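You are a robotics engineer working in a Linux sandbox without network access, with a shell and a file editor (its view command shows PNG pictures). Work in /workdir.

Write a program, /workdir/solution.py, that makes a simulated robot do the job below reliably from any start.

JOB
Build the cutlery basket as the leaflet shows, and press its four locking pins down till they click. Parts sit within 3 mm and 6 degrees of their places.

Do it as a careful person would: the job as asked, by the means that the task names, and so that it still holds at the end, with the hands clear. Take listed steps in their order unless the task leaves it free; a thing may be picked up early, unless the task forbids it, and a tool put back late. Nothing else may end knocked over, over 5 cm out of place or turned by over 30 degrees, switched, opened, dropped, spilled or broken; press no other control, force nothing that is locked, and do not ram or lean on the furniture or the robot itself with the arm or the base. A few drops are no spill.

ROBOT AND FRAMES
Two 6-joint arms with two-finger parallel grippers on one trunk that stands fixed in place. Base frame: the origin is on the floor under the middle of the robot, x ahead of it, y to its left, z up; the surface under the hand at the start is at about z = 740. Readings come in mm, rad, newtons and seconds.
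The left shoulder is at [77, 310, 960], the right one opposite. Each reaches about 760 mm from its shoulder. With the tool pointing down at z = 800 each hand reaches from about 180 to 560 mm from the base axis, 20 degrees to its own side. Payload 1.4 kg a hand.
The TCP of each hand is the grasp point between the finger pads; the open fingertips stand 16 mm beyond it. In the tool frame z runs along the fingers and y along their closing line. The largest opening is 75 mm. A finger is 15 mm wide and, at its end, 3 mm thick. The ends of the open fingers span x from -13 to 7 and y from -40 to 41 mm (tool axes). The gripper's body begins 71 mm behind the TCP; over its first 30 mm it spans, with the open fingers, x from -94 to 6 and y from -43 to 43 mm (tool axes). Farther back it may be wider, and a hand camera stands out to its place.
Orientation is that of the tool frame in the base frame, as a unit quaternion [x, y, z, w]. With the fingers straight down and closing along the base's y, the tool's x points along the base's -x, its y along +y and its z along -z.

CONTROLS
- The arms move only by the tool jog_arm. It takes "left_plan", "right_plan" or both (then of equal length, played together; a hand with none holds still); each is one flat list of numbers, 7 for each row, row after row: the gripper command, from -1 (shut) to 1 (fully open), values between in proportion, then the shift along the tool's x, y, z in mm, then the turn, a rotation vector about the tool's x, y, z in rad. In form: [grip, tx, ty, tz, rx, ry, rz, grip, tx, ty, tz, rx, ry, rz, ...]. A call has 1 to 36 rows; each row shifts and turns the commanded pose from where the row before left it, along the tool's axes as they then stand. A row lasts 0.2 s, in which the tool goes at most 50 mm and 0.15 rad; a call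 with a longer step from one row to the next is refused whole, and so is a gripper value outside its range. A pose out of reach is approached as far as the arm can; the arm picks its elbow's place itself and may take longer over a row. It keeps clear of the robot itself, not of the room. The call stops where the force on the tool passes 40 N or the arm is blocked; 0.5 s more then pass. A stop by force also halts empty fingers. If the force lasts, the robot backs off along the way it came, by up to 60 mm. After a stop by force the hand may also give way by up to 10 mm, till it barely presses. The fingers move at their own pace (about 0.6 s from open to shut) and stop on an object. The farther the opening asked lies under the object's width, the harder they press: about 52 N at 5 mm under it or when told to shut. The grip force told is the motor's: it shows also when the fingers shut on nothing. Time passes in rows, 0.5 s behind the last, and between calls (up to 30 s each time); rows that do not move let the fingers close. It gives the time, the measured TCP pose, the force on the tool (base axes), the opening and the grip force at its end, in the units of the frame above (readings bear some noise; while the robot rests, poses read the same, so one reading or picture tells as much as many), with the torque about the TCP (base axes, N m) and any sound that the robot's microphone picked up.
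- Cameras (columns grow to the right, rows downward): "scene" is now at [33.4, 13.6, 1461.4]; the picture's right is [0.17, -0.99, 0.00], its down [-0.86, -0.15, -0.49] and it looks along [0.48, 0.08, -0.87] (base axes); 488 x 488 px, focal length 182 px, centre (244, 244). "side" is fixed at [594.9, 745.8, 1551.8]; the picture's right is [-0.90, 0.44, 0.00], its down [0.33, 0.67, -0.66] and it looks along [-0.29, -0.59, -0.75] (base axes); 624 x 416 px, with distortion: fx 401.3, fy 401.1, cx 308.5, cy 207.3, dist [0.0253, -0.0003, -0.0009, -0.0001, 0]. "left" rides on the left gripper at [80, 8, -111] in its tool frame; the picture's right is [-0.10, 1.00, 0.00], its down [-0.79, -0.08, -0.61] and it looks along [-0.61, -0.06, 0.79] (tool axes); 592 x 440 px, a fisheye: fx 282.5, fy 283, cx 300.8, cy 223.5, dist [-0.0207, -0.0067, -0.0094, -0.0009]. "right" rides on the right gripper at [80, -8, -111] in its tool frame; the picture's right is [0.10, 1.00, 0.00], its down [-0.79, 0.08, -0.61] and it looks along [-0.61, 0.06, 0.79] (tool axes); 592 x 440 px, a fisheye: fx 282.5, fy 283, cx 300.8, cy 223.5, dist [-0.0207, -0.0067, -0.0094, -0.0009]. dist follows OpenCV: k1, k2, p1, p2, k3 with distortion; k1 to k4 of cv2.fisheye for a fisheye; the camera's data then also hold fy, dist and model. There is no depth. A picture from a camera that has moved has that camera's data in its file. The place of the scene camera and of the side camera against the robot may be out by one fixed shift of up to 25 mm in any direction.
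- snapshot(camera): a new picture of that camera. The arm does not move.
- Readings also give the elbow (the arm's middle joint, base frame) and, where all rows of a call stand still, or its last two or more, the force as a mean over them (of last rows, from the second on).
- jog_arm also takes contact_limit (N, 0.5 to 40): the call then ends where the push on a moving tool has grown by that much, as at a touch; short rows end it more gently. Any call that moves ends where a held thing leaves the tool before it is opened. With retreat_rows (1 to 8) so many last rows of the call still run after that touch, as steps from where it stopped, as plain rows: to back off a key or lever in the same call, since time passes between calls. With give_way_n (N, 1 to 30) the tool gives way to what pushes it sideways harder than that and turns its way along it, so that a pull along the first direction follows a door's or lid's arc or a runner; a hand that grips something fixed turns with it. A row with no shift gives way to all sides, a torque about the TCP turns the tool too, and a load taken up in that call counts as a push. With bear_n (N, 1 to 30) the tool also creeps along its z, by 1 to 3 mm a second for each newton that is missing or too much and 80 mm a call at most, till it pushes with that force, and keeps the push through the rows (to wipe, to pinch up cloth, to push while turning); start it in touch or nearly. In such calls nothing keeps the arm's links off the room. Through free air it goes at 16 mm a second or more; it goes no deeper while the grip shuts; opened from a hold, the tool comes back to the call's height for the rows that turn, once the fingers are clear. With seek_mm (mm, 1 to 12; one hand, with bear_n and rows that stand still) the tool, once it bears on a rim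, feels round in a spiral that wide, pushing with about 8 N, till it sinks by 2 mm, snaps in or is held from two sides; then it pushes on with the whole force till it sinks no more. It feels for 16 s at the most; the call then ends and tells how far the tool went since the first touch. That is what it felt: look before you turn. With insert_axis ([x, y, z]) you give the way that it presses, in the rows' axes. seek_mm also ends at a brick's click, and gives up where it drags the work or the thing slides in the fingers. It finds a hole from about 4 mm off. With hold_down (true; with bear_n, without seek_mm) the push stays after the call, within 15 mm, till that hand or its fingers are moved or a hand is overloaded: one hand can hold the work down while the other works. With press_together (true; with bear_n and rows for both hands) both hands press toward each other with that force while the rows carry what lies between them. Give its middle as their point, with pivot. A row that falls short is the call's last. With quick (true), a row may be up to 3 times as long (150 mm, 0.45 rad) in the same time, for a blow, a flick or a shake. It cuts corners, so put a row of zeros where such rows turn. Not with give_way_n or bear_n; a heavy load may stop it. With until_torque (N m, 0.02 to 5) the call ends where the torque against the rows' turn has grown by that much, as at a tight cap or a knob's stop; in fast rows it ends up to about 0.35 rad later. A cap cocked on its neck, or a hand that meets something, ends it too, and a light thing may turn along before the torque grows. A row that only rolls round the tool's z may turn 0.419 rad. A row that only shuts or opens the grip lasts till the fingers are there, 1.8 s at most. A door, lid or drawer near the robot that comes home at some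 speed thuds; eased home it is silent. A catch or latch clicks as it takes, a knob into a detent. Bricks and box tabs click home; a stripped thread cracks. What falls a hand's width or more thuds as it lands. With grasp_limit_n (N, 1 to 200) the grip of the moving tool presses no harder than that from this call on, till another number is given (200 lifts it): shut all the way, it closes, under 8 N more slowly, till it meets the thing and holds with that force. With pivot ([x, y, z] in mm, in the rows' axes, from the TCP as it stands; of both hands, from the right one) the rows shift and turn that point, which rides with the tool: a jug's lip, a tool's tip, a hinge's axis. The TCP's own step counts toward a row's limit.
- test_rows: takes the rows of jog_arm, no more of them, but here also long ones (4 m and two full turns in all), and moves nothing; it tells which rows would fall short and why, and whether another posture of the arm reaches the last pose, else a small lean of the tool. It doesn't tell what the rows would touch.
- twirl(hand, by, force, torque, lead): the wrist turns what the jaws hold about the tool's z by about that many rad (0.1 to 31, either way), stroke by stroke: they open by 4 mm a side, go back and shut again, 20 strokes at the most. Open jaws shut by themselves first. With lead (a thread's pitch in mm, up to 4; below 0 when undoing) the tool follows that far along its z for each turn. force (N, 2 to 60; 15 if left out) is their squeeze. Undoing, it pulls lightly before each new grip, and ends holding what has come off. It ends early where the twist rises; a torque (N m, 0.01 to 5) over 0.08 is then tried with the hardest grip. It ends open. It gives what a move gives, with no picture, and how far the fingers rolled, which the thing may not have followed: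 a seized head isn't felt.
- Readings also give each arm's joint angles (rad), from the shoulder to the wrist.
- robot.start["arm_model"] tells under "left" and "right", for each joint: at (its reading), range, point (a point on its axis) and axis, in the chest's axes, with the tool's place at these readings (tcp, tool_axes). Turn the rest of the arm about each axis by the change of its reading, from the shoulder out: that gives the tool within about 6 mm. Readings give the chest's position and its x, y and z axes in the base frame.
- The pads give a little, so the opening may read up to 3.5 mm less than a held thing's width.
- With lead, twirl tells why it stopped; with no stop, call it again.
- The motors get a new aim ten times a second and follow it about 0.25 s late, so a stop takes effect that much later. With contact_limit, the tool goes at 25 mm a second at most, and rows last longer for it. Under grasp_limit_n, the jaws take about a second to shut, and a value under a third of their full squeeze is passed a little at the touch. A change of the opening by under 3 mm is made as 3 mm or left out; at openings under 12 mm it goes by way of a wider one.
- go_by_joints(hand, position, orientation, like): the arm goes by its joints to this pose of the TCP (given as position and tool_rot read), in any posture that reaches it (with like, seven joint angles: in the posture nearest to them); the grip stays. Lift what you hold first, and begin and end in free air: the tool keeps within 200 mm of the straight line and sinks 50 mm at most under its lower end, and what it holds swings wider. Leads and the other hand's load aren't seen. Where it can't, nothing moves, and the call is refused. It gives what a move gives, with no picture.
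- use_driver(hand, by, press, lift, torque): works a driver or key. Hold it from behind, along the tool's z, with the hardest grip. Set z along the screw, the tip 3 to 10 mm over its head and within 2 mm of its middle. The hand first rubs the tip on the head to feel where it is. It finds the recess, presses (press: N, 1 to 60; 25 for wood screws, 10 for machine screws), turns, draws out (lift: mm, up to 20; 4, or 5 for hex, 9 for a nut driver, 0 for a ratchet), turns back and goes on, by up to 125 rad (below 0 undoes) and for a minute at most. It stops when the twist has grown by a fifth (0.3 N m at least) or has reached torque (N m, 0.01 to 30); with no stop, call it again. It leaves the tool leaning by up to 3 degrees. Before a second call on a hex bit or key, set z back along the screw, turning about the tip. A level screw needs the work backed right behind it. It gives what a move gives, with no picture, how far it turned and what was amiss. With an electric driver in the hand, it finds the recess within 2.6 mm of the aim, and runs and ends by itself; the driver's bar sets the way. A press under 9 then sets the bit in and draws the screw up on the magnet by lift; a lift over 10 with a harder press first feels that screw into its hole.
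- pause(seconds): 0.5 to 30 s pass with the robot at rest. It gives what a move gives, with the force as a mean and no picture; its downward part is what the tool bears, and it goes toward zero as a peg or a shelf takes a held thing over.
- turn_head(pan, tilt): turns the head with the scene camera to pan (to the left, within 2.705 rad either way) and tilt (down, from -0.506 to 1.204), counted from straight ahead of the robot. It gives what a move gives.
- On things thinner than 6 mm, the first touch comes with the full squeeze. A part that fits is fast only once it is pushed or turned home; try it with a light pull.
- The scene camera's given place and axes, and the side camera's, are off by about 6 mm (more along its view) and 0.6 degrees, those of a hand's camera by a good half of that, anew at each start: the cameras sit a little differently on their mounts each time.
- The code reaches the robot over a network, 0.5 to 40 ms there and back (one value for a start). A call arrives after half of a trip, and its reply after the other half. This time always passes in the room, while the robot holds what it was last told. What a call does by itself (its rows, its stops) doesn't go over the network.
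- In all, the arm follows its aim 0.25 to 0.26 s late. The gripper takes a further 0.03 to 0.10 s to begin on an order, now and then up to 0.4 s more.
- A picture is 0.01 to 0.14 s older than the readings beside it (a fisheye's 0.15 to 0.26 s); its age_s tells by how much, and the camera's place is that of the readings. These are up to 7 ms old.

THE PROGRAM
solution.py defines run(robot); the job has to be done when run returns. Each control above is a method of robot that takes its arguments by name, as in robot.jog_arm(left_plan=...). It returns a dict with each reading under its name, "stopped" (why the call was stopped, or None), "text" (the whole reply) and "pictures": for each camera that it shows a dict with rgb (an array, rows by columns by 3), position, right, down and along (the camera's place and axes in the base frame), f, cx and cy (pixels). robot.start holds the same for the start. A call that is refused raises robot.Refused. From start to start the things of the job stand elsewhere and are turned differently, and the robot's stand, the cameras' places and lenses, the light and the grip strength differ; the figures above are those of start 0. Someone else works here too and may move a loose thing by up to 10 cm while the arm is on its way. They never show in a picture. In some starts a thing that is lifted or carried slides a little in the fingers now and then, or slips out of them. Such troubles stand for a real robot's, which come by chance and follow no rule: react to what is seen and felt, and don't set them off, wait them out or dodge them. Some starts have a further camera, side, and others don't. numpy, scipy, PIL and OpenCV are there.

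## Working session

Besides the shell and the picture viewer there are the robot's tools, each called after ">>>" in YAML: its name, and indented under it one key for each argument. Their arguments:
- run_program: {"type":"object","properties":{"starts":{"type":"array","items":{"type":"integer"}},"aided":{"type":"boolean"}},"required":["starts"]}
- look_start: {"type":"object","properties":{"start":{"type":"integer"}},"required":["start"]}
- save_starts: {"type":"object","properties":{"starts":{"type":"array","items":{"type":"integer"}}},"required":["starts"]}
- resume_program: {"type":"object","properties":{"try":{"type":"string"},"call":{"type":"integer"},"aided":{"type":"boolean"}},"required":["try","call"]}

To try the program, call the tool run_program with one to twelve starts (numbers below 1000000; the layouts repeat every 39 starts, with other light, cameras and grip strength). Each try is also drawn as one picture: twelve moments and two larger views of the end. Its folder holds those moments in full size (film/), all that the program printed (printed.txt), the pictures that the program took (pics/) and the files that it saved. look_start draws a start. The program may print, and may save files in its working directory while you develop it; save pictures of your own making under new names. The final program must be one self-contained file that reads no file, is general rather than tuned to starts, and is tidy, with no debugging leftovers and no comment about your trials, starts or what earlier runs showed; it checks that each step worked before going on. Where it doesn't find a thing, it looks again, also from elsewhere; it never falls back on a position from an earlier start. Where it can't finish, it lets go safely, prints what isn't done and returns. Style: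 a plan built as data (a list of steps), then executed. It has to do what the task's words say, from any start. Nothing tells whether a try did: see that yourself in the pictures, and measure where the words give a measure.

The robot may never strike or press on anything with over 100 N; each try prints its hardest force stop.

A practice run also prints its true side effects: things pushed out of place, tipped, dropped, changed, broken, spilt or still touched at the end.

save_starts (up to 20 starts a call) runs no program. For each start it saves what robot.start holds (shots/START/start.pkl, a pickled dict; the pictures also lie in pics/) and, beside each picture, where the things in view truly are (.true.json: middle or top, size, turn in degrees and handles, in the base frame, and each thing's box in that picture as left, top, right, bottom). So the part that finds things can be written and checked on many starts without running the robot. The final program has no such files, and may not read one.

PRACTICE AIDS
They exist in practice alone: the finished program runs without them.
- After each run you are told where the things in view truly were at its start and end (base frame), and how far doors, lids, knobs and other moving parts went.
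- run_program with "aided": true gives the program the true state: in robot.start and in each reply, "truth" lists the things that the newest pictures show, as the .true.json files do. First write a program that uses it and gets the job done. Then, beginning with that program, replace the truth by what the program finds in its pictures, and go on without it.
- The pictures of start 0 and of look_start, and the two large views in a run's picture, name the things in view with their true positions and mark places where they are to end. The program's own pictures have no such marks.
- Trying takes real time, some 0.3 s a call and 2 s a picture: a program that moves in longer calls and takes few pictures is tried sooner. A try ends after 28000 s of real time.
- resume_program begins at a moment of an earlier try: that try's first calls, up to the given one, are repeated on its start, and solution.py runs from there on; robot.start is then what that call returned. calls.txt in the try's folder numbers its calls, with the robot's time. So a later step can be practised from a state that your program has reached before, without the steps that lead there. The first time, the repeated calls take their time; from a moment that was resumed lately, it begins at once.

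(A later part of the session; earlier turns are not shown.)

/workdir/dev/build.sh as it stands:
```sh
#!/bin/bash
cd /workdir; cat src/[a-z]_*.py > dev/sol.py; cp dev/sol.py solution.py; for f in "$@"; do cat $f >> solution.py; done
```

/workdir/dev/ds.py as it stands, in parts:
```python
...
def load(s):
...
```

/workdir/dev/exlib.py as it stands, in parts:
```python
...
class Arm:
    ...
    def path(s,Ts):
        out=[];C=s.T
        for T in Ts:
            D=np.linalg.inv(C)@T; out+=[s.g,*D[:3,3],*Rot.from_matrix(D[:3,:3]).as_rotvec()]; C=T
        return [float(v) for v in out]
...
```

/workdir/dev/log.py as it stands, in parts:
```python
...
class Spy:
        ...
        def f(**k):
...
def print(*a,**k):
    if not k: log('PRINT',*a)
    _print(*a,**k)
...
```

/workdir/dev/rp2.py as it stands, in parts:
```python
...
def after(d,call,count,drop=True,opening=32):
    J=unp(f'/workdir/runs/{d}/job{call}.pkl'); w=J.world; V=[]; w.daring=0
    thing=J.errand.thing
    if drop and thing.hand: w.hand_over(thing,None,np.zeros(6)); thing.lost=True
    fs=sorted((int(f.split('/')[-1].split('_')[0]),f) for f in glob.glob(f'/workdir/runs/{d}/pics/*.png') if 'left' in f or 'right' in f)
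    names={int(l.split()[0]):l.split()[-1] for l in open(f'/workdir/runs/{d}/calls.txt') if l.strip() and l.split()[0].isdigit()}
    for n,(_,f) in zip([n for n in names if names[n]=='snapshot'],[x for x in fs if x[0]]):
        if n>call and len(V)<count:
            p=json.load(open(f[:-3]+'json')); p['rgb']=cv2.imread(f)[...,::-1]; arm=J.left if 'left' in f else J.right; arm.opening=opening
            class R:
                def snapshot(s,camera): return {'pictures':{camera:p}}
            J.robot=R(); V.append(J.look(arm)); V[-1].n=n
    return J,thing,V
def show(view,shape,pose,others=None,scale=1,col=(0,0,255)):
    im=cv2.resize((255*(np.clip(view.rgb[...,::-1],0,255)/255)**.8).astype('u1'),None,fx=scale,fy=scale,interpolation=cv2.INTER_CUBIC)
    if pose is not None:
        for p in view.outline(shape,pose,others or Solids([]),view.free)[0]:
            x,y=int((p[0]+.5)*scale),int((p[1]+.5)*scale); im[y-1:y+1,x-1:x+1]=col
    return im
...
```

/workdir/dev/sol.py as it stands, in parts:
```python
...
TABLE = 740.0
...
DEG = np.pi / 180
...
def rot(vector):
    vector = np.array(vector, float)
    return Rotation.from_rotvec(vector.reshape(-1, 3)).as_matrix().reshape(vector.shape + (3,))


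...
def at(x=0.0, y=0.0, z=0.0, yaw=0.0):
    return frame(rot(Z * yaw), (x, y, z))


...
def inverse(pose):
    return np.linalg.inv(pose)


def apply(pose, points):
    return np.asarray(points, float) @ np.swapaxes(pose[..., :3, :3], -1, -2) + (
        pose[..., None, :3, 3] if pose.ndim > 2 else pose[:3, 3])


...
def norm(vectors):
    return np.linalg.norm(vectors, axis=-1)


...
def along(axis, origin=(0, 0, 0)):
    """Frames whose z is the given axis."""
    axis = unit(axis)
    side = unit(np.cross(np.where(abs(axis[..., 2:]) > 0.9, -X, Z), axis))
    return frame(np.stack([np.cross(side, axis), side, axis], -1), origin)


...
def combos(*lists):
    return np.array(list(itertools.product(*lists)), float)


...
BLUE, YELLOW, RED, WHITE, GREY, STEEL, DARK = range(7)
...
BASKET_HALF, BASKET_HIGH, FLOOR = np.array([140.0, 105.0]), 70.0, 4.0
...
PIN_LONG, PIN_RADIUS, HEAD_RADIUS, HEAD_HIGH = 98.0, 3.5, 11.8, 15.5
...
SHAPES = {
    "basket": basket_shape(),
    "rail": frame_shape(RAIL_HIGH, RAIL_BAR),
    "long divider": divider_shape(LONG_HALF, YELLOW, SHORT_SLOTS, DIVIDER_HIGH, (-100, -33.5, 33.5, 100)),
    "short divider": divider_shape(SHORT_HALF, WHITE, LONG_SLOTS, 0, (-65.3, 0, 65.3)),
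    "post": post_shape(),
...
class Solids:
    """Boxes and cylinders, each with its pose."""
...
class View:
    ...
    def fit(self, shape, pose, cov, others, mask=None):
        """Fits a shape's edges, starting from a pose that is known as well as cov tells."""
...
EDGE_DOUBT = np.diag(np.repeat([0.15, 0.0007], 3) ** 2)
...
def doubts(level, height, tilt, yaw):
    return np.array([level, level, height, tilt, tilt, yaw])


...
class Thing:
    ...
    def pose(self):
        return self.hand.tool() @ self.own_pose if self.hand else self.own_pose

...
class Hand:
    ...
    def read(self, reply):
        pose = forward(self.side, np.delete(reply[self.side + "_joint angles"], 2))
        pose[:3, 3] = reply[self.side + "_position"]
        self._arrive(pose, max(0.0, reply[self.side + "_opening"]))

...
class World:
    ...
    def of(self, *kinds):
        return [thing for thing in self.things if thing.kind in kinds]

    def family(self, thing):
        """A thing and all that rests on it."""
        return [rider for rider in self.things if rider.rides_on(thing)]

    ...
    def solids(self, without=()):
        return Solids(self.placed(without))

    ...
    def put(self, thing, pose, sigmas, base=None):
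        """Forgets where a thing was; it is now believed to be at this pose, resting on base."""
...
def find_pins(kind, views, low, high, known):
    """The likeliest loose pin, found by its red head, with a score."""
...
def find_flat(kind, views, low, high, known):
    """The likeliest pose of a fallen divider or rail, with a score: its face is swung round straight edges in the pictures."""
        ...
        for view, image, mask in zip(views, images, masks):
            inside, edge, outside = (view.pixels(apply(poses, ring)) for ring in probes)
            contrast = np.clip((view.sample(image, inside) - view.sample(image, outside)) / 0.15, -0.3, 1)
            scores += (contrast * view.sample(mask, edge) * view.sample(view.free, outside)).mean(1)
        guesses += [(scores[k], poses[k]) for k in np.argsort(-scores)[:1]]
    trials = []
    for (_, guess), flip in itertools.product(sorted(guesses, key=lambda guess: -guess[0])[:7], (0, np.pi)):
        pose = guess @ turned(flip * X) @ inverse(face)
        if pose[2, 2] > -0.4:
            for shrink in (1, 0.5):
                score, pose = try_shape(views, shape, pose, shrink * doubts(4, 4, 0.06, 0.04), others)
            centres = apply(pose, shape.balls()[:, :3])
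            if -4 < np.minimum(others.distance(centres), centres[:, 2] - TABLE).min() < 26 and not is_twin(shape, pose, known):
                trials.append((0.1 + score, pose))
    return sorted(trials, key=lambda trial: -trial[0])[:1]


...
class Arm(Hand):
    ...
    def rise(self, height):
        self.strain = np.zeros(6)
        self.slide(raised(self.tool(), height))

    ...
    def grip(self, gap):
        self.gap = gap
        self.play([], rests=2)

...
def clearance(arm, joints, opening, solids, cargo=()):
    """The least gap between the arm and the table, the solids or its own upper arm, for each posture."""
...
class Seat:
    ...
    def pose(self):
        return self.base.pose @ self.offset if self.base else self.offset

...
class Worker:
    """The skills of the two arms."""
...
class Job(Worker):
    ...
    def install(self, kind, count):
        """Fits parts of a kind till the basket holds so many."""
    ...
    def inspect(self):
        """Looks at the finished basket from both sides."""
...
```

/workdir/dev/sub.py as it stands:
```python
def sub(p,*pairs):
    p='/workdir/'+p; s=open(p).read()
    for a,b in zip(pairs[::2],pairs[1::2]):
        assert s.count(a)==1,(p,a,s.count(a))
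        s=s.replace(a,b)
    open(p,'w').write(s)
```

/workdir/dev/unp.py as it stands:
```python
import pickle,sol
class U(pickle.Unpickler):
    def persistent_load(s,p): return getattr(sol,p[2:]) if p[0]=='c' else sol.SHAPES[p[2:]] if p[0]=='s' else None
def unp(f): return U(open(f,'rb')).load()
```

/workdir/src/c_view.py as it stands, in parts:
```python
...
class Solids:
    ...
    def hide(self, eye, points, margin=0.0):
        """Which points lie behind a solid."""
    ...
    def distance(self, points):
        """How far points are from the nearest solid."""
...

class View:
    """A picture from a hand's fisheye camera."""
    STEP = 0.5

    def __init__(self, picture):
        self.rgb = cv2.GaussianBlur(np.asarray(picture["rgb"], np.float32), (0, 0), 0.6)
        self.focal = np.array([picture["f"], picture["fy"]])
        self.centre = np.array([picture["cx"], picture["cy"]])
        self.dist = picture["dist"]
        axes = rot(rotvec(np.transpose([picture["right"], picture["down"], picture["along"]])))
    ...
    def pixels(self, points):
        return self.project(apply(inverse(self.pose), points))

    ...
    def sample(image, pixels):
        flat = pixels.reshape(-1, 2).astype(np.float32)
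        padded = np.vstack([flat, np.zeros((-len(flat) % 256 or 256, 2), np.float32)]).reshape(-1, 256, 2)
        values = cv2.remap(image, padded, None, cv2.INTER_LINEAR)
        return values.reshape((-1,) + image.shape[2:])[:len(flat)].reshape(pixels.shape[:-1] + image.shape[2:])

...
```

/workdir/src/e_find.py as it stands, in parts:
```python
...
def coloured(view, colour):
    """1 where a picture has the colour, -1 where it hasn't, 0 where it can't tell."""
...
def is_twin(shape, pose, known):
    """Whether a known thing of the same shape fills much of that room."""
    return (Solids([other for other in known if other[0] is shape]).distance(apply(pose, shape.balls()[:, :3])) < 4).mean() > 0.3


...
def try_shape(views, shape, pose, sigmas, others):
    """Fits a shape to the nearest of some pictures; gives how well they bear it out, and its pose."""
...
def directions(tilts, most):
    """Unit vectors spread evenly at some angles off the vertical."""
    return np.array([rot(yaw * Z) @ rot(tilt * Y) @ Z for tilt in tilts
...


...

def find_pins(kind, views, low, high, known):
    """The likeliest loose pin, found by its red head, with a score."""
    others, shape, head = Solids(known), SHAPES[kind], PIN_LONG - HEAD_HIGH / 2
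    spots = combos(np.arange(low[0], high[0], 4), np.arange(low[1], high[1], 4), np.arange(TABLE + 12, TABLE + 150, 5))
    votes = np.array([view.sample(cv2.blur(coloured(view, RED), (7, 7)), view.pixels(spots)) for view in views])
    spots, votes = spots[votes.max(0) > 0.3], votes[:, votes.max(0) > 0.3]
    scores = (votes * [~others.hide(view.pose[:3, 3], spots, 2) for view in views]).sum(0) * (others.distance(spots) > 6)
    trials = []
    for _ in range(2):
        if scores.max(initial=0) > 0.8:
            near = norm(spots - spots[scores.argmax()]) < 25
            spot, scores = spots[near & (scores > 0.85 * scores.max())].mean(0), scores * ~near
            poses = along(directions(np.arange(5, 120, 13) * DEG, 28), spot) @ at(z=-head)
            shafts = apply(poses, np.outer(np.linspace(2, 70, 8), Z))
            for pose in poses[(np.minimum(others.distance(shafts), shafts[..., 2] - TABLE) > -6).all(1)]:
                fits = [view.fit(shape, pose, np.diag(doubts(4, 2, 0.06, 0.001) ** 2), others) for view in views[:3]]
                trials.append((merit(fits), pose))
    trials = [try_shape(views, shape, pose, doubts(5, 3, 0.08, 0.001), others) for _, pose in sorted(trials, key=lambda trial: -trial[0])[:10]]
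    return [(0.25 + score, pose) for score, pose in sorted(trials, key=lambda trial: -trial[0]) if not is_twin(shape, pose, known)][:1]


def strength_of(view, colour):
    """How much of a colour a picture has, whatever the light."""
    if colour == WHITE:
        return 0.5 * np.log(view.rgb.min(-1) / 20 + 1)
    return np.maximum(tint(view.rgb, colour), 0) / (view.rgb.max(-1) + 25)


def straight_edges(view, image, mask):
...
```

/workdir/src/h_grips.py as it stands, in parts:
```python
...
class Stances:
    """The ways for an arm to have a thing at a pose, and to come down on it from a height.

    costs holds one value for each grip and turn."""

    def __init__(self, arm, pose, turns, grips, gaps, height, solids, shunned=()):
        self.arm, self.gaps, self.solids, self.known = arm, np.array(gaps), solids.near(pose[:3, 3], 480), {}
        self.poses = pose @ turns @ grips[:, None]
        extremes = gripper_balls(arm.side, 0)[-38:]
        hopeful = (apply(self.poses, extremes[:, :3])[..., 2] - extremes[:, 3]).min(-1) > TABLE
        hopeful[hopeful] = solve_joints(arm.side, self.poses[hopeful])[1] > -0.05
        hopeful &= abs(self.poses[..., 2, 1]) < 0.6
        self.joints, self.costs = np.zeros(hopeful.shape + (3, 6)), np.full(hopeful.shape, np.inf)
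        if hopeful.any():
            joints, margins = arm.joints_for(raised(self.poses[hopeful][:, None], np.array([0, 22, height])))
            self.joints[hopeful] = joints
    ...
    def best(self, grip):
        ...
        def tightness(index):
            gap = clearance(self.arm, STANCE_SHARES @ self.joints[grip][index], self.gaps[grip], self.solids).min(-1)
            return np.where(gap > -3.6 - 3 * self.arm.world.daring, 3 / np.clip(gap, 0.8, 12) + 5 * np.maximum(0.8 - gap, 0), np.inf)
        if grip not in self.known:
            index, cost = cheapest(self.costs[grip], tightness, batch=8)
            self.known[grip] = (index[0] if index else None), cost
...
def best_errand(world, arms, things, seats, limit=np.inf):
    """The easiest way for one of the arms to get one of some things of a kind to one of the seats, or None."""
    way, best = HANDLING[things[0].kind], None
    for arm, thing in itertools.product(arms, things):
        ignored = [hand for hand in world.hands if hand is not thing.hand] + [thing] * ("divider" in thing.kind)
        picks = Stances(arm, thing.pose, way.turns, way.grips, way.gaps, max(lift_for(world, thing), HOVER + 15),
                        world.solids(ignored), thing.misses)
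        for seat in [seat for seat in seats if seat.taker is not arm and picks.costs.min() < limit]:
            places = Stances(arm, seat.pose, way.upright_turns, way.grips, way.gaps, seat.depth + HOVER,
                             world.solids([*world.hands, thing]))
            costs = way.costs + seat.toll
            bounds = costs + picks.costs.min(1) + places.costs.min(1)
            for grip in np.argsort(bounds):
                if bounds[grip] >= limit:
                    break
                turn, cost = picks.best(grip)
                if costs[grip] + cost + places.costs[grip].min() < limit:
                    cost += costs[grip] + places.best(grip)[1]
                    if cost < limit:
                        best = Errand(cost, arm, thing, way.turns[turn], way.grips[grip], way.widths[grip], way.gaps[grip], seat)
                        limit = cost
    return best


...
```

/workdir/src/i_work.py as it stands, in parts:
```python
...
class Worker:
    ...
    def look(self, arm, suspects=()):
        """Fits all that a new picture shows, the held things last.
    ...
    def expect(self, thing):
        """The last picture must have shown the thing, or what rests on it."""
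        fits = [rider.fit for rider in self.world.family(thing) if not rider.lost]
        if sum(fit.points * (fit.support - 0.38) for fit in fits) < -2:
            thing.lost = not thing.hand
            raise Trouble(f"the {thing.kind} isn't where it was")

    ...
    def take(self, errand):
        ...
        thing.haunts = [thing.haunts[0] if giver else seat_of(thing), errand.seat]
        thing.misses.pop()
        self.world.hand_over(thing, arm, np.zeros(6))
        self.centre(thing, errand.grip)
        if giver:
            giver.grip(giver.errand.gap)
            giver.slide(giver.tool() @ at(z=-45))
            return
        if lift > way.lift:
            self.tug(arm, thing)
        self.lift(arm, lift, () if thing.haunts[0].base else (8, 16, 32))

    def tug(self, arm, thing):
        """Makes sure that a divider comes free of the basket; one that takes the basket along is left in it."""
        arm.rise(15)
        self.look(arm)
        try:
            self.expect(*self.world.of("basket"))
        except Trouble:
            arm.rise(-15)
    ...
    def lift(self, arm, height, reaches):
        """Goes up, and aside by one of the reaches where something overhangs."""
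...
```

```bash
cd /workdir; sed -n 277,300p runs/031_start129/log.txt | cut -c1-200; sed -n 630,664p runs/031_start131/log.txt | cut -c1-200
cp -r src old/src_b10
python3 - <<'E'
import sys; sys.path.insert(0,'dev')
from sub import sub
sub('dev/rp2.py',"thing=J.errand.thing","thing=[t for t in w.things if t.hand or t.lost][0]")
E
dev/build.sh dev/log.py
cd dev; cat > t43.py <<'E'
from rp2 import *
import sol
J,thing,V=after('031_start129',322,11)
print(thing.kind,[v.n for v in V])
known=J.known()
src=open('sol.py').read()
t0=time.time()
low,high=np.array([250,220.]),np.array([560,560.])
# show all trials
_t=sol.try_shape
def ts(views,shape,pose,sig,others):
    r=_t(views,shape,pose,sig,others); print('   ',round(r[0],3),r[1][:3,3],r[1][2,:3]); return r
sol.try_shape=ts
import re,inspect
code=inspect.getsource(sol.find_flat).replace('pose[2, 2] > -0.4','True')
exec(code,sol.__dict__)
r=sol.find_flat(thing.kind,V,low,high,known); print(r,time.time()-t0)
pickle.dump(r,open('/tmp/r129.pkl','wb'))
ims=[show(v,thing.shape,r[0][1],Solids(known)) for v in V]
for i,im in enumerate(ims): cv2.imwrite(f'/tmp/f{i}.png',im)
E
OPENBLAS_NUM_THREADS=2 python3 t43.py
```

```text
[614|322] PRINT Setback: the left arm was stopped in row 7 (left hand): the held thing left the tool; the commanded pose is now the measured one
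[615|323]   grip 32 31.9
[617|325]   grip 32 32.0
[618|326] SEEK short divider [412.2 359.  836.8]
[622|328]   v132 l sh:56/0.90 
[625|330]   v133 l sh:56/0.90 
[631|332]   v134 l sh:56/0.90 
[638|334]   v135 l sh:56/0.90 le:27/0.98(3.6) 
[642|336]   v136 l sh:56/0.90 
[647|338]   v137 l sh:56/0.90 
[647|338]   sweep short divider 0 False [412.3 358.9 836.8] 0.15
[647|338]   sweep short divider 0 False [412.3 358.9 836.8] 0.15
[658|341]   v138 r sh:56/0.90 
[662|343]   v139 r sh:56/0.90 le:31/0.87(3.3) 
[672|346]   v140 l sh:56/0.90 
[676|348]   v141 l sh:56/0.90 
[679|350]   v142 l sh:56/0.90 
[679|350]   flat [(0.78, [392.0, 403.0, 747.0], [0.0, -0.84, 0.54])]
[679|350] POSTS [([333.0, 129.0, 746.0], 0), ([334.0, 61.0, 746.0], 0), ([392.0, 403.0, 747.0], 57)]
[679|350] FOUND short divider [391.9 403.2 747.3]
[679|350] TAKE short divider left cost 8.0 at [391.9 403.2 747.3] tool z [0.01, 0.31, -0.95] phi 0 grip [66.8 -9.5 19.4] 65.69999999999999 q [-0.2  0.8  1.6  0.7  1.9  1.3]
[696|353]   v143 l sh:136/0.77 
[699|354]   run 0 [ 0.8 -0.4  0. ] 
[699|355]   v144 l sh:126/0.69 
[1318|737] PRINT Setback: the right arm was stopped in row 13 (right hand): the held thing left the tool; the commanded pose is now the measured one
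[1320|738]   grip 32 31.9
[1321|740]   grip 32 32.1
[1322|741] SEEK pin [ 364.5 -143.   887.5]
[1327|743]   v297 r ra:228/0.56(2.1) pi:61/0.83 
[1331|745]   v298 r pi:61/0.83 
[1336|747]   v299 r ra:194/0.82(2.1) pi:61/0.83 
[1339|749]   v300 r pi:61/0.83 
[1343|751]   v301 r pi:61/0.83 
[1347|753]   v302 r ra:227/0.70(2.5) pi:61/0.83 
[1347|753]   sweep pin 0 False [ 364.5 -143.1  887.7] 0.12
[1347|753]   sweep pin 0 False [ 364.5 -143.1  887.7] 0.12
[1353|755]   v303 r pi:61/0.83 
[1359|757]   v304 r ra:168/0.83(1.7) pi:61/0.83 
[1362|759]   v305 r ra:265/0.79(2.4) pi:61/0.83 
[1365|761]   v306 r ra:199/0.77(2.1) pi:61/0.83 
[1370|763]   v307 r pi:61/0.83 
[1370|763]   loose [(0.62, [310.0, -146.0, 762.0])]
[1381|765]   v308 r pi:61/0.83 
[1381|765]   loose [(0.8, [421.0, -158.0, 746.0])]
[1381|765] POSTS [([421.0, -158.0, 746.0], 34), ([268.0, -164.0, 799.0], 0), ([508.0, 34.0, 796.0], 0), ([519.0, -148.0, 800.0], 1)]
[1381|765] FOUND pin [ 422.1 -156.9  745.9]
[1381|765] TAKE pin right cost 5.9 at [ 422.1 -156.9  745.9] tool z [0.07, 0.06, -1.0] phi 30 grip [ 0.4  0.  96.7] 40 q [0.4 0.4 1.9 0.6 1.6 0.2]
[1394|767]   v309 r ba:219/0.68(2.0) pi:24/0.69(1.3) t-e [-21.9 -24.5  -2.8] tilt 28
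[1397|768]   run 0 [ 1.9 -0.   0.9] 
[1397|769]   v310 r ba:194/0.63(2.4) pi:20/0.62 t-e [-21.8 -24.4  -3. ] tilt 28
[1399|770]   run 0 [ 0.1 -0.5  1.9] 
[1399|771]   v311 r ba:192/0.68 pi:20/0.62 t-e [-21.8 -24.3  -3.2] tilt 28
[1404|772]   run 22 [-0.6  0.4 -0.3] 
[1405|773]   grip 0 24.7
[1407|774] FIT pin seat [256.   17.7 798.7] basket
[1412|776]   TRUEMOVE cutlery basket [387. -67. 775.] [309.  29. 838.]
[1412|776]   v312 r ra:141/0.03! raT:22/0.95(4.4) pi*:20/0.20! pi:25/0.00! diT:63/0.79(2.2) po:26/0.00! rel [ 10.9 -26.5  83.2] sd [3.  2.7 1.8] in [-46.7   0.   84.5] t-e [  8.  -25.5 -20.7] tilt 25
[1412|776] PRINT Setback: the basket isn't where it was
[1414|778]   grip 32 32.1
short divider [328, 330, 332, 334, 336, 338, 341, 343, 346, 348, 350]
    0.699 [392.15 402.79 748.05] [ 0.   -0.84  0.54]
    0.699 [392.15 402.8  748.07] [ 0.   -0.84  0.54]
    0.816 [393.41 466.56 789.9 ] [ 0.01  0.84 -0.55]
    0.817 [393.4  466.57 789.86] [ 0.01  0.84 -0.55]
    0.817 [393.4  466.56 789.88] [-0.01 -0.84 -0.55]
    0.816 [393.39 466.56 789.9 ] [-0.01 -0.84 -0.55]
    0.698 [392.15 402.8  748.07] [-0.    0.84  0.54]
    0.697 [392.15 402.8  748.06] [-0.    0.84  0.54]
    0.195 [537.41 371.7  757.66] [ 0.02 -0.99  0.15]
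    0.198 [537.22 371.84 758.04] [ 0.02 -0.99  0.15]
    0.278 [466.76 378.15 753.72] [ 0.    1.   -0.07]
    0.29 [467.94 375.7  753.06] [ 0.01  1.   -0.08]
    0.174 [435.58 524.68 747.87] [ 0.   -0.9   0.44]
    0.173 [435.43 524.66 747.7 ] [ 0.   -0.9   0.44]
    0.244 [439.92 455.7  781.08] [-0.04  0.9  -0.43]
    0.244 [439.81 455.75 781.01] [-0.04  0.9  -0.43]
    0.123 [421.6  270.06 752.14] [ 0.11 -0.99  0.06]
    0.159 [423.94 269.21 752.45] [ 0.11 -0.99  0.05]
    0.21 [422.1  345.81 757.44] [ 0.09  0.99 -0.05]
    0.213 [422.91 345.61 757.02] [ 0.09  0.99 -0.05]
    0.06 [319.44 248.3  772.18] [-0.05 -0.99 -0.13]
    0.057 [319.69 248.28 772.09] [-0.05 -0.99 -0.13]
    0.042 [317.85 321.87 758.85] [-0.    0.98  0.17]
    0.042 [317.85 321.87 758.85] [-0.    0.98  0.17]
    0.138 [487.99 489.16 807.17] [ 0.49 -0.87 -0.01]
    0.137 [488.24 489.27 807.09] [ 0.5  -0.87 -0.01]
    0.157 [414.15 490.32 804.76] [0.49 0.87 0.02]
    0.164 [414.95 490.13 806.31] [ 0.5   0.87 -0.  ]
[(np.float64(0.9166260300816106), array([[  1.  ,  -0.02,  -0.02, 393.4 ],
       [ -0.02,  -0.55,  -0.84, 466.57],
       [  0.01,   0.84,  -0.55, 789.86],
       [  0.  ,   0.  ,   0.  ,   1.  ]]))] 6.914654016494751
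```

```bash
cd /workdir; python3 - <<'E'
import sys; sys.path.insert(0,'dev')
from sub import sub
sub('src/e_find.py',"pose[2, 2] > -0.4","pose[2, 2] > -0.8")
E
dev/build.sh dev/log.py
cd dev; cat > t44.py <<'E'
from rp2 import *
import sol
J,thing,V=after('031_start129',322,11)
r=pickle.load(open('/tmp/r129.pkl','rb'))
J.world.put(thing,r[0][1],doubts(2,2.5,.05,.02)); thing.lost=False; thing.haunts=[]; thing.misses=[]
def take(s,e):
    T=e.thing.pose@e.turn@e.grip; print('TAKE',e.arm.side,round(e.cost,1),T[:3,2],e.grip[:3,3],e.gap,e.seat.taker and e.seat.taker.side,e.seat.pose[:3,3]); raise SystemExit
Worker.take=take
J.setbacks=1; J.world.daring=1
t0=time.time()
try: J.install('short divider',3)
except SystemExit: print(time.time()-t0)
E
OPENBLAS_NUM_THREADS=2 python3 t44.py; cd ../runs/031_start131; python3 ../../dev/mont.py /tmp/m.png 4 0.8 v297.jpg v298.jpg v299.jpg v300.jpg v301.jpg v302.jpg v303.jpg v304.jpg v305.jpg v306.jpg v307.jpg v308.jpg
```

```text
TAKE left 8.3 [ 0.02  0.55 -0.84] [66.85 -9.   17.  ] 65.69999999999999 right [400.   0. 900.]
1.3940520286560059
```

View /tmp/m.png

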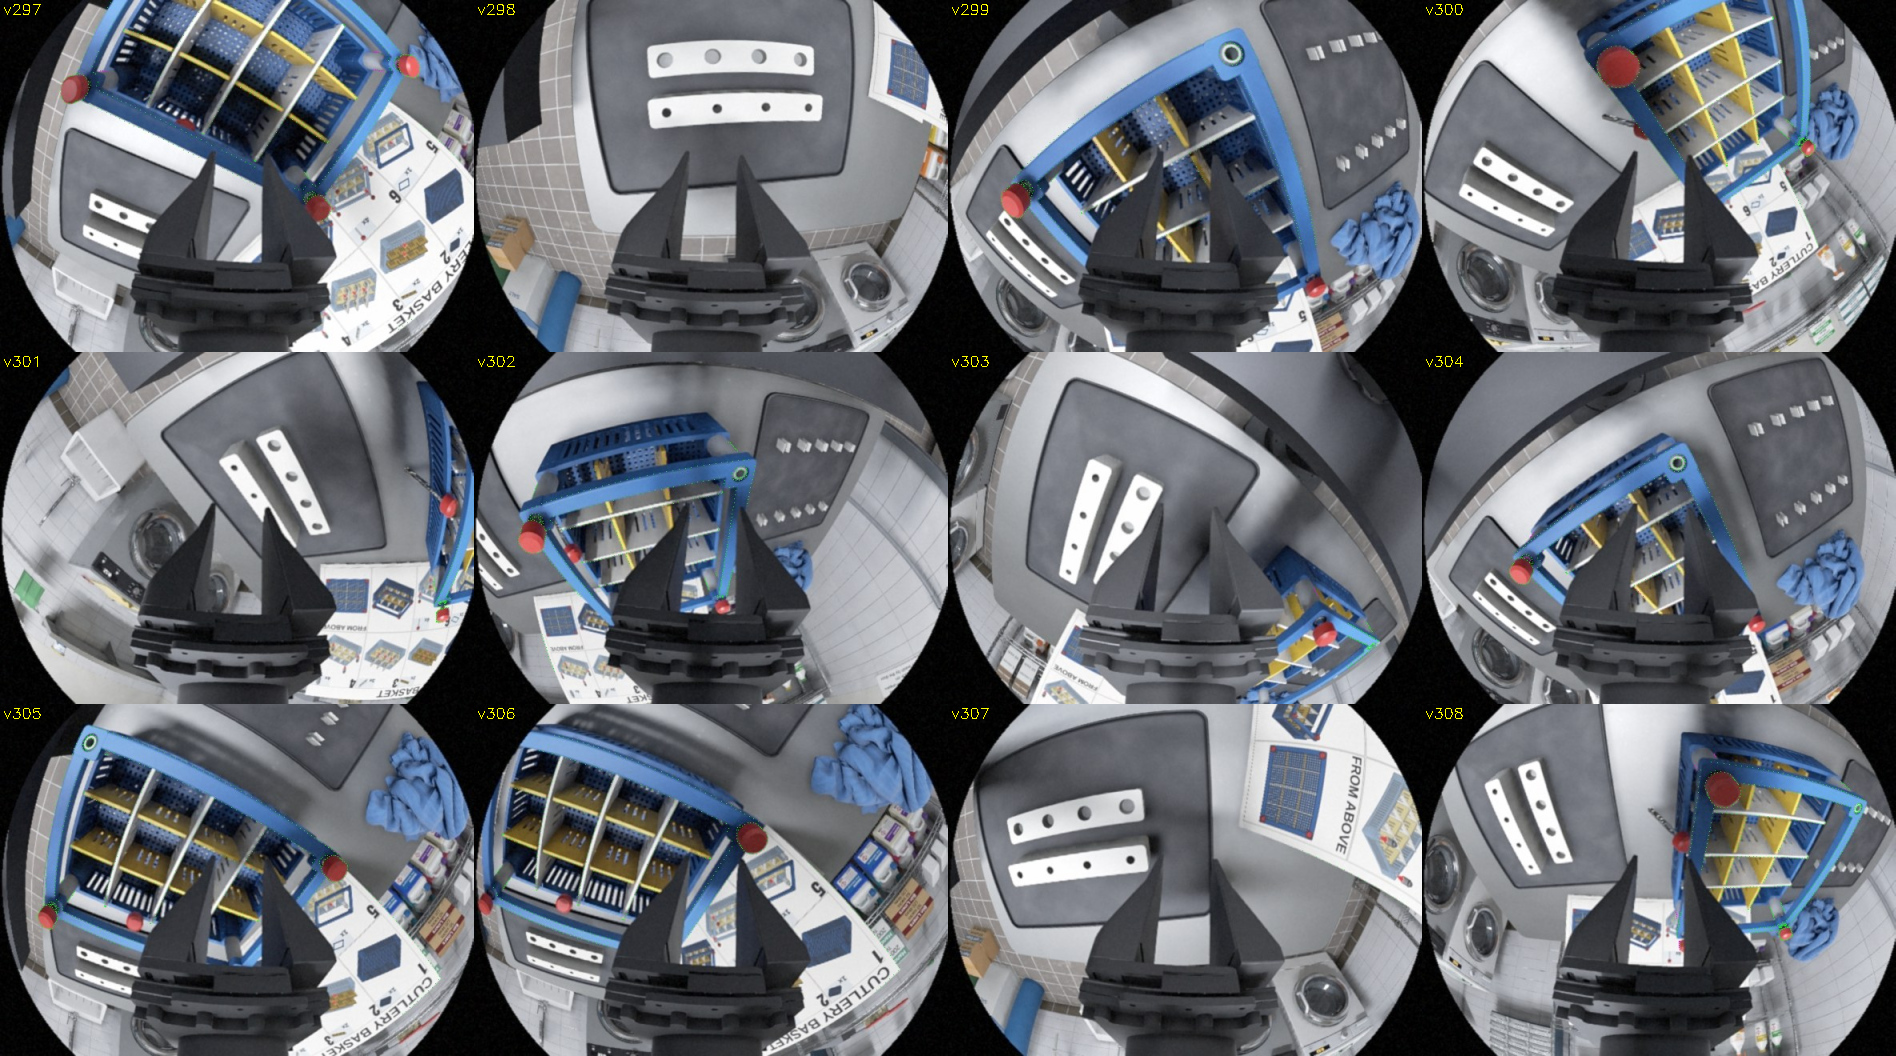

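```bash
cd /workdir; grep -h "locking pin" runs/031_start131/printed.txt | head -5; cd dev; cat > t45.py <<'E'
from rp2 import *
import sol
J,thing,V=after('031_start131',737,12)
print(thing.kind,[v.n for v in V])
known=J.known(); others=Solids(known)
for v in V: v.hand=None
pickle.dump((V,[( [k for k,s in SHAPES.items() if s is sh] or [sh])[0] for sh,p in known],[p for sh,p in known]),open('/tmp/p131.pkl','wb'))
low,high=np.array([200,-560.]),np.array([520,150.])
_t=sol.try_shape
def ts(views,shape,pose,sig,others):
    r=_t(views,shape,pose,sig,others); print('   ',round(r[0],3),pose[:3,2],r[1][:3,3],r[1][:3,2],apply(r[1],90*Z), [(f.points,round(f.support,2)) for f in (v.fit(shape,r[1],4*EDGE_DOUBT,others) for v in views) if f.points]); return r
sol.try_shape=ts
t0=time.time()
r=sol.find_pins(thing.kind,V,low,high,known); print(r,time.time()-t0)
head=apply(r[0][1],91*Z)
for yaw in (-150,-130,-110,-90):
    ax=rot(np.radians(yaw)*Z)@rot(-28*DEG*Y)@Z
    p=along(ax,head)@at(z=-91)
    ts(V,thing.shape,p,doubts(5,3,.08,.001),others)
E
OPENBLAS_NUM_THREADS=2 python3 t45.py 2>&1 | cut -c1-260; grep -n "PIN_LONG *=\|HEAD_HIGH\|PIN_RADIUS" ../src/b_models.py | head
```

```text
pin [743, 745, 747, 749, 751, 753, 755, 757, 759, 761, 763, 765]
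    0.204 [0.84 0.42 0.34] [ 297.1  -204.99  793.14] [0.87 0.39 0.31] [ 375.1  -170.11  821.41] [(18, np.float64(0.63)), (49, np.float64(0.01)), (64, np.float64(0.22)), (93, np.float64(0.23)), (28, np.float64(0.71)), (29, np.float64(0.0)), (92, np.float64(0.33
    0.383 [ 0.95  0.   -0.33] [ 294.02 -174.81  859.57] [ 0.9   0.04 -0.44] [ 374.68 -170.81  819.85] [(14, np.float64(0.77)), (12, np.float64(0.35)), (23, np.float64(0.52)), (61, np.float64(0.47)), (32, np.float64(0.55)), (57, np.float64(0.53)), (61, np.float
    0.362 [ 0.66 -0.21  0.72] [ 314.18 -152.51  755.85] [ 0.69 -0.21  0.7 ] [ 376.07 -171.03  818.5 ] [(41, np.float64(0.57)), (23, np.float64(0.52)), (13, np.float64(0.56)), (38, np.float64(0.43)), (30, np.float64(0.35)), (14, np.float64(0.56)), (70, np.float
    0.548 [-0.42 -0.3   0.86] [ 414.3  -148.29  744.54] [-0.46 -0.26  0.85] [ 373.11 -171.44  821.15] [(43, np.float64(0.64)), (11, np.float64(0.73)), (36, np.float64(0.71)), (29, np.float64(0.64)), (58, np.float64(0.6)), (66, np.float64(0.5)), (16, np.float64
    0.286 [0.59 0.59 0.54] [ 336.94 -235.41  776.69] [0.49 0.77 0.41] [ 380.91 -166.09  813.59] [(48, np.float64(0.05)), (28, np.float64(0.19)), (59, np.float64(0.2)), (93, np.float64(0.57)), (42, np.float64(0.28)), (9, np.float64(0.0)), (77, np.float64(0.14))
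    0.31 [0.52 0.   0.86] [ 334.49 -171.88  739.82] [0.45 0.01 0.89] [ 375.26 -170.69  820.04] [(16, np.float64(0.81)), (15, np.float64(0.51)), (65, np.float64(0.26)), (25, np.float64(0.44)), (35, np.float64(0.62)), (38, np.float64(0.63)), (51, np.float64(0.37
    0.182 [ 0.97  0.22 -0.1 ] [ 281.85 -193.05  834.56] [ 0.98  0.09 -0.19] [ 369.82 -184.99  817.35] [(32, np.float64(0.0)), (18, np.float64(0.26)), (82, np.float64(0.13)), (86, np.float64(0.04)), (14, np.float64(0.16)), (40, np.float64(0.27)), (65, np.float6
    0.27 [-0.05 -0.94  0.34] [388.17 -82.1  795.4 ] [ 0.02 -0.93  0.38] [ 389.92 -165.38  829.48] [(46, np.float64(0.55)), (7, np.float64(0.29)), (35, np.float64(0.15)), (28, np.float64(0.09)), (51, np.float64(0.19)), (44, np.float64(0.35)), (55, np.float64(0.
    0.587 [-0.29  0.11  0.95] [ 398.52 -189.88  735.45] [-0.27  0.22  0.94] [ 374.63 -170.42  820.01] [(16, np.float64(0.9)), (48, np.float64(0.57)), (86, np.float64(0.66)), (20, np.float64(0.72)), (35, np.float64(0.72)), (38, np.float64(0.73)), (67, np.float6
    0.633 [-0.26  0.45  0.86] [ 386.52 -205.04  738.6 ] [-0.13  0.39  0.91] [ 374.72 -169.85  820.59] [(11, np.float64(0.89)), (59, np.float64(0.86)), (91, np.float64(0.59)), (40, np.float64(0.73)), (36, np.float64(0.84)), (39, np.float64(0.81)), (73, np.float
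[(np.float64(0.8829559616572543), array([[  -0.45,   -0.88,   -0.13,  386.52],
       [   0.79,   -0.47,    0.39, -205.04],
       [  -0.41,    0.07,    0.91,  738.6 ],
       [   0.  ,    0.  ,    0.  ,    1.  ]]))] 7.749136924743652
    0.272 [0.41 0.23 0.88] [ 348.09 -191.29  738.32] [0.29 0.24 0.93] [ 373.9  -170.05  821.88] [(15, np.float64(0.84)), (51, np.float64(0.27)), (91, np.float64(0.21)), (29, np.float64(0.64)), (35, np.float64(0.7)), (39, np.float64(0.79)), (75, np.float64(0.39
    0.663 [0.3  0.36 0.88] [ 371.99 -214.48  742.4 ] [0.03 0.5  0.87] [ 374.64 -169.84  820.5 ] [(11, np.float64(0.72)), (63, np.float64(0.8)), (94, np.float64(0.74)), (38, np.float64(0.79)), (36, np.float64(0.85)), (36, np.float64(0.89)), (78, np.float64(0.82
    0.728 [0.16 0.44 0.88] [ 376.5  -211.32  740.99] [-0.02  0.46  0.89] [ 374.51 -169.76  820.8 ] [(11, np.float64(0.81)), (63, np.float64(0.92)), (92, np.float64(0.8)), (37, np.float64(0.94)), (37, np.float64(0.88)), (39, np.float64(0.9)), (75, np.float64(0.
    0.724 [-0.    0.47  0.88] [ 376.91 -211.19  740.49] [-0.02  0.46  0.89] [ 374.99 -169.65  820.31] [(11, np.float64(0.69)), (63, np.float64(0.91)), (91, np.float64(0.8)), (36, np.float64(0.9)), (38, np.float64(0.84)), (38, np.float64(0.83)), (75, np.float64
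15:PIN_LONG, PIN_RADIUS, HEAD_RADIUS, HEAD_HIGH = 98.0, 3.5, 11.8, 15.5
161:    neck = PIN_LONG - HEAD_HIGH
162:    shape.barrel(2, neck, PIN_RADIUS, colour=STEEL, step=3)
166:    shape.ring(0.7 * Z, PIN_RADIUS - 0.7, -Z, count=12, colour=STEEL)
```

```bash
cd /workdir; python3 - <<'E'
import sys; sys.path.insert(0,'dev')
from sub import sub
sub('src/c_view.py','''class View:
''','''def evidence(fits):
    """By how many edge points some fits do better than a wrong guess would."""
    return sum(fit.points * (fit.support - 0.38) for fit in fits)


class View:
''')
sub('src/i_work.py','''        fits = [rider.fit for rider in self.world.family(thing) if not rider.lost]
        if sum(fit.points * (fit.support - 0.38) for fit in fits) < -2:
''','''        if evidence([rider.fit for rider in self.world.family(thing) if not rider.lost]) < -2:
''',
'''        if lift > way.lift:
            self.tug(arm, thing)
        self.lift(arm, lift, () if thing.haunts[0].base else (8, 16, 32))

    def tug(self, arm, thing):
        """Makes sure that a divider comes free of the basket; one that takes the basket along is left in it."""
        arm.rise(15)
        self.look(arm)
        try:
            self.expect(*self.world.of("basket"))
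''','''        basket, loose = self.world.of("basket")[0], not thing.haunts[0].base
        if lift > way.lift or loose and thing is not basket and abs(apply(inverse(basket.pose), thing.place)[:2] / BASKET_HALF).max() < 1.6:
            self.tug(arm, thing, basket)
        self.lift(arm, lift, (8, 16, 32) if loose else ())

    def tug(self, arm, thing, basket):
        """Makes sure that a thing comes free of the basket; one that takes the basket along is left there."""
        arm.rise(15)
        self.look(arm)
        try:
            self.expect(basket)
''')
sub('src/h_grips.py','''    costs holds one value for each grip and turn."""

    def __init__(self, arm, pose, turns, grips, gaps, height, solids, shunned=()):
        self.arm, self.gaps, self.solids, self.known = arm, np.array(gaps), solids.near(pose[:3, 3], 480), {}
''','''    costs holds one value for each grip and turn.  Bystanders must not come between the fingers."""

    def __init__(self, arm, pose, turns, grips, gaps, height, solids, shunned=(), bystanders=None):
        self.arm, self.gaps, self.solids, self.known = arm, np.array(gaps), solids.near(pose[:3, 3], 480), {}
        self.bystanders = bystanders and bystanders.near(pose[:3, 3], 200)
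''','''self.gaps[grip], self.solids).min(-1)
''','''self.gaps[grip], self.solids).min(-1)
            if self.bystanders:
                gap = np.minimum(gap, clearance(self.arm, self.joints[grip][index][:, 0], 0, self.bystanders))
''','''world.solids(ignored), thing.misses)''','''world.solids(ignored), thing.misses, world.solids([*ignored, thing]))''')
s=open('src/e_find.py').read()
a=s.index('def find_pins'); b=s.index('def strength_of')
s=s[:a]+'''def find_pins(kind, views, low, high, known):
    """The likeliest loose pin, with a score: its red head is found first, then the way of its shaft."""
    others, shape, head = Solids(known), SHAPES[kind], PIN_LONG - HEAD_HIGH / 2
    spots = combos(np.arange(low[0], high[0], 4), np.arange(low[1], high[1], 4), np.arange(TABLE + 12, TABLE + 150, 5))
    votes = np.array([view.sample(cv2.blur(coloured(view, RED), (7, 7)), view.pixels(spots)) for view in views])
    spots, votes = spots[votes.max(0) > 0.3], votes[:, votes.max(0) > 0.3]
    scores = (votes * [~others.hide(view.pose[:3, 3], spots, 2) for view in views]).sum(0) * (others.distance(spots) > 6)

    def backing(pose, sigmas):
        return evidence([view.fit(shape, pose, np.diag(sigmas ** 2), others) for view in views])

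    guesses, trials = [], []
    for _ in range(2):
        if scores.max(initial=0) > 0.8:
            near = norm(spots - spots[scores.argmax()]) < 25
            spot, scores = spots[near & (scores > 0.85 * scores.max())].mean(0), scores * ~near
            poses = along(directions(np.arange(5, 120, 13) * DEG, 28), spot) @ at(z=-head)
            shafts = apply(poses, np.outer(np.linspace(2, 70, 8), Z))
            guesses += list(poses[(np.minimum(others.distance(shafts), shafts[..., 2] - TABLE) > -6).all(1)])
    for pose in sorted(guesses, key=lambda pose: -backing(pose, doubts(4, 2, 0.06, 0.001)))[:10]:
        for shrink in (1, 0.6):
            score, pose = try_shape(views, shape, pose, shrink * doubts(5, 3, 0.08, 0.001), others)
        if not is_twin(shape, pose, known):
            trials.append((0.25 + score, pose))
    return sorted(trials, key=lambda trial: -backing(trial[1], doubts(0.5, 0.5, 0.005, 0.001)))[:1]


'''+s[b:]
open('src/e_find.py','w').write(s)
E
dev/build.sh dev/log.py; cd dev;  OPENBLAS_NUM_THREADS=2 python3 t45.py 2>&1 | cut -c1-130 | head -32; grep -l "SEEK pin" ../runs/*/log.txt
```

```text
pin [743, 745, 747, 749, 751, 753, 755, 757, 759, 761, 763, 765]
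    0.728 [-0.05  0.51  0.86] [ 377.01 -211.22  740.4 ] [-0.02  0.46  0.89] [ 375.04 -169.63  820.19] [(11, np.float64(0.64)), (62
    0.724 [-0.02  0.46  0.89] [ 377.01 -211.19  740.39] [-0.02  0.46  0.89] [ 375.08 -169.62  820.19] [(11, np.float64(0.63)), (62
    0.633 [-0.26  0.45  0.86] [ 386.52 -205.04  738.6 ] [-0.13  0.39  0.91] [ 374.72 -169.85  820.59] [(11, np.float64(0.89)), (59
    0.693 [-0.13  0.39  0.91] [ 382.07 -207.14  739.05] [-0.08  0.41  0.91] [ 374.76 -169.85  820.64] [(11, np.float64(0.86)), (61
    0.628 [-0.15  0.27  0.95] [ 388.   -204.13  738.15] [-0.15  0.38  0.91] [ 374.88 -169.87  820.34] [(11, np.float64(0.9)), (60,
    0.629 [-0.15  0.38  0.91] [ 387.29 -204.41  738.26] [-0.14  0.38  0.91] [ 374.83 -169.82  820.4 ] [(11, np.float64(0.91)), (60
    0.721 [0.05 0.3  0.95] [ 376.98 -211.21  740.35] [-0.02  0.46  0.89] [ 375.11 -169.64  820.14] [(11, np.float64(0.64)), (63, n
    0.722 [-0.02  0.46  0.89] [ 377.06 -211.15  740.41] [-0.02  0.46  0.89] [ 374.97 -169.66  820.25] [(11, np.float64(0.71)), (63
    0.733 [0.16 0.49 0.86] [ 376.71 -211.33  740.66] [-0.02  0.46  0.89] [ 374.84 -169.7   820.43] [(11, np.float64(0.74)), (63, n
    0.729 [-0.02  0.46  0.89] [ 376.93 -211.19  740.5 ] [-0.02  0.46  0.89] [ 374.96 -169.64  820.31] [(11, np.float64(0.71)), (63
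    0.549 [-0.42  0.3   0.86] [ 400.1  -195.78  737.41] [-0.28  0.28  0.92] [ 374.69 -170.27  819.89] [(16, np.float64(0.88)), (54
    0.561 [-0.28  0.28  0.92] [ 397.37 -197.98  737.55] [-0.25  0.31  0.92] [ 374.7  -170.22  820.11] [(16, np.float64(0.92)), (57
    0.587 [-0.29  0.11  0.95] [ 398.52 -189.88  735.45] [-0.27  0.22  0.94] [ 374.63 -170.42  820.01] [(16, np.float64(0.9)), (48,
    0.552 [-0.27  0.22  0.94] [ 400.53 -195.55  737.4 ] [-0.29  0.28  0.92] [ 374.67 -170.25  819.81] [(16, np.float64(0.9)), (55,
    0.581 [-0.5   0.11  0.86] [ 409.68 -176.51  738.4 ] [-0.4   0.06  0.91] [ 373.65 -171.23  820.7 ] [(14, np.float64(0.88)), (15
    0.585 [-0.4   0.06  0.91] [ 408.42 -174.11  737.88] [-0.39  0.03  0.92] [ 373.38 -171.32  820.73] [(15, np.float64(0.91)), (16
    0.479 [ 0.05 -0.3   0.95] [ 376.63 -142.38  735.26] [-0.03 -0.32  0.95] [ 373.63 -171.12  820.49] [(50, np.float64(0.54)), (27
    0.468 [-0.03 -0.32  0.95] [ 376.58 -142.4   735.35] [-0.03 -0.32  0.95] [ 373.72 -171.16  820.58] [(50, np.float64(0.54)), (29
    0.48 [-0.05 -0.51  0.86] [ 375.7  -127.32  743.11] [-0.03 -0.49  0.87] [ 373.45 -171.2   821.65] [(63, np.float64(0.58)), (51,
    0.475 [-0.03 -0.49  0.87] [ 376.14 -127.16  742.96] [-0.03 -0.49  0.87] [ 373.46 -171.17  821.42] [(64, np.float64(0.56)), (50
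[(np.float64(0.9792915992572783), array([[   0.27,   -0.96,   -0.02,  376.93],
       [   0.86,    0.23,    0.46, -211.19],
       [  -0.44,   -0.14,    0.89,  740.5 ],
       [   0.  ,    0.  ,    0.  ,    1.  ]]))] 27.367908716201782
    0.28 [0.41 0.23 0.88] [ 348.28 -191.07  738.44] [0.28 0.23 0.93] [ 373.75 -169.99  822.15] [(15, np.float64(0.84)), (51, np.fl
    0.663 [0.3  0.36 0.88] [ 371.92 -214.56  742.4 ] [0.03 0.5  0.87] [ 374.71 -169.85  820.46] [(11, np.float64(0.7)), (63, np.fl
    0.729 [0.16 0.44 0.88] [ 376.42 -211.36  741.  ] [-0.02  0.46  0.89] [ 374.5  -169.77  820.79] [(11, np.float64(0.83)), (63, n
    0.723 [-0.    0.47  0.88] [ 376.98 -211.18  740.44] [-0.02  0.46  0.89] [ 375.04 -169.63  820.25] [(11, np.float64(0.66)), (63
../runs/016_start2/log.txt
../runs/016_start22/log.txt
../runs/016_start34/log.txt
../runs/016_start5/log.txt
../runs/018_start22/log.txt
../runs/018_start26/log.txt
../runs/019_start11/log.txt
../runs/020_start21/log.txt
../runs/020_start27/log.txt
../runs/020_start29/log.txt
../runs/020_start76/log.txt
../runs/022_start44/log.txt
../runs/025_start79/log.txt
../runs/025_start85/log.txt
../runs/026_start90/log.txt
../runs/026_start96/log.txt
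../runs/031_start128/log.txt
../runs/031_start131/log.txt
```

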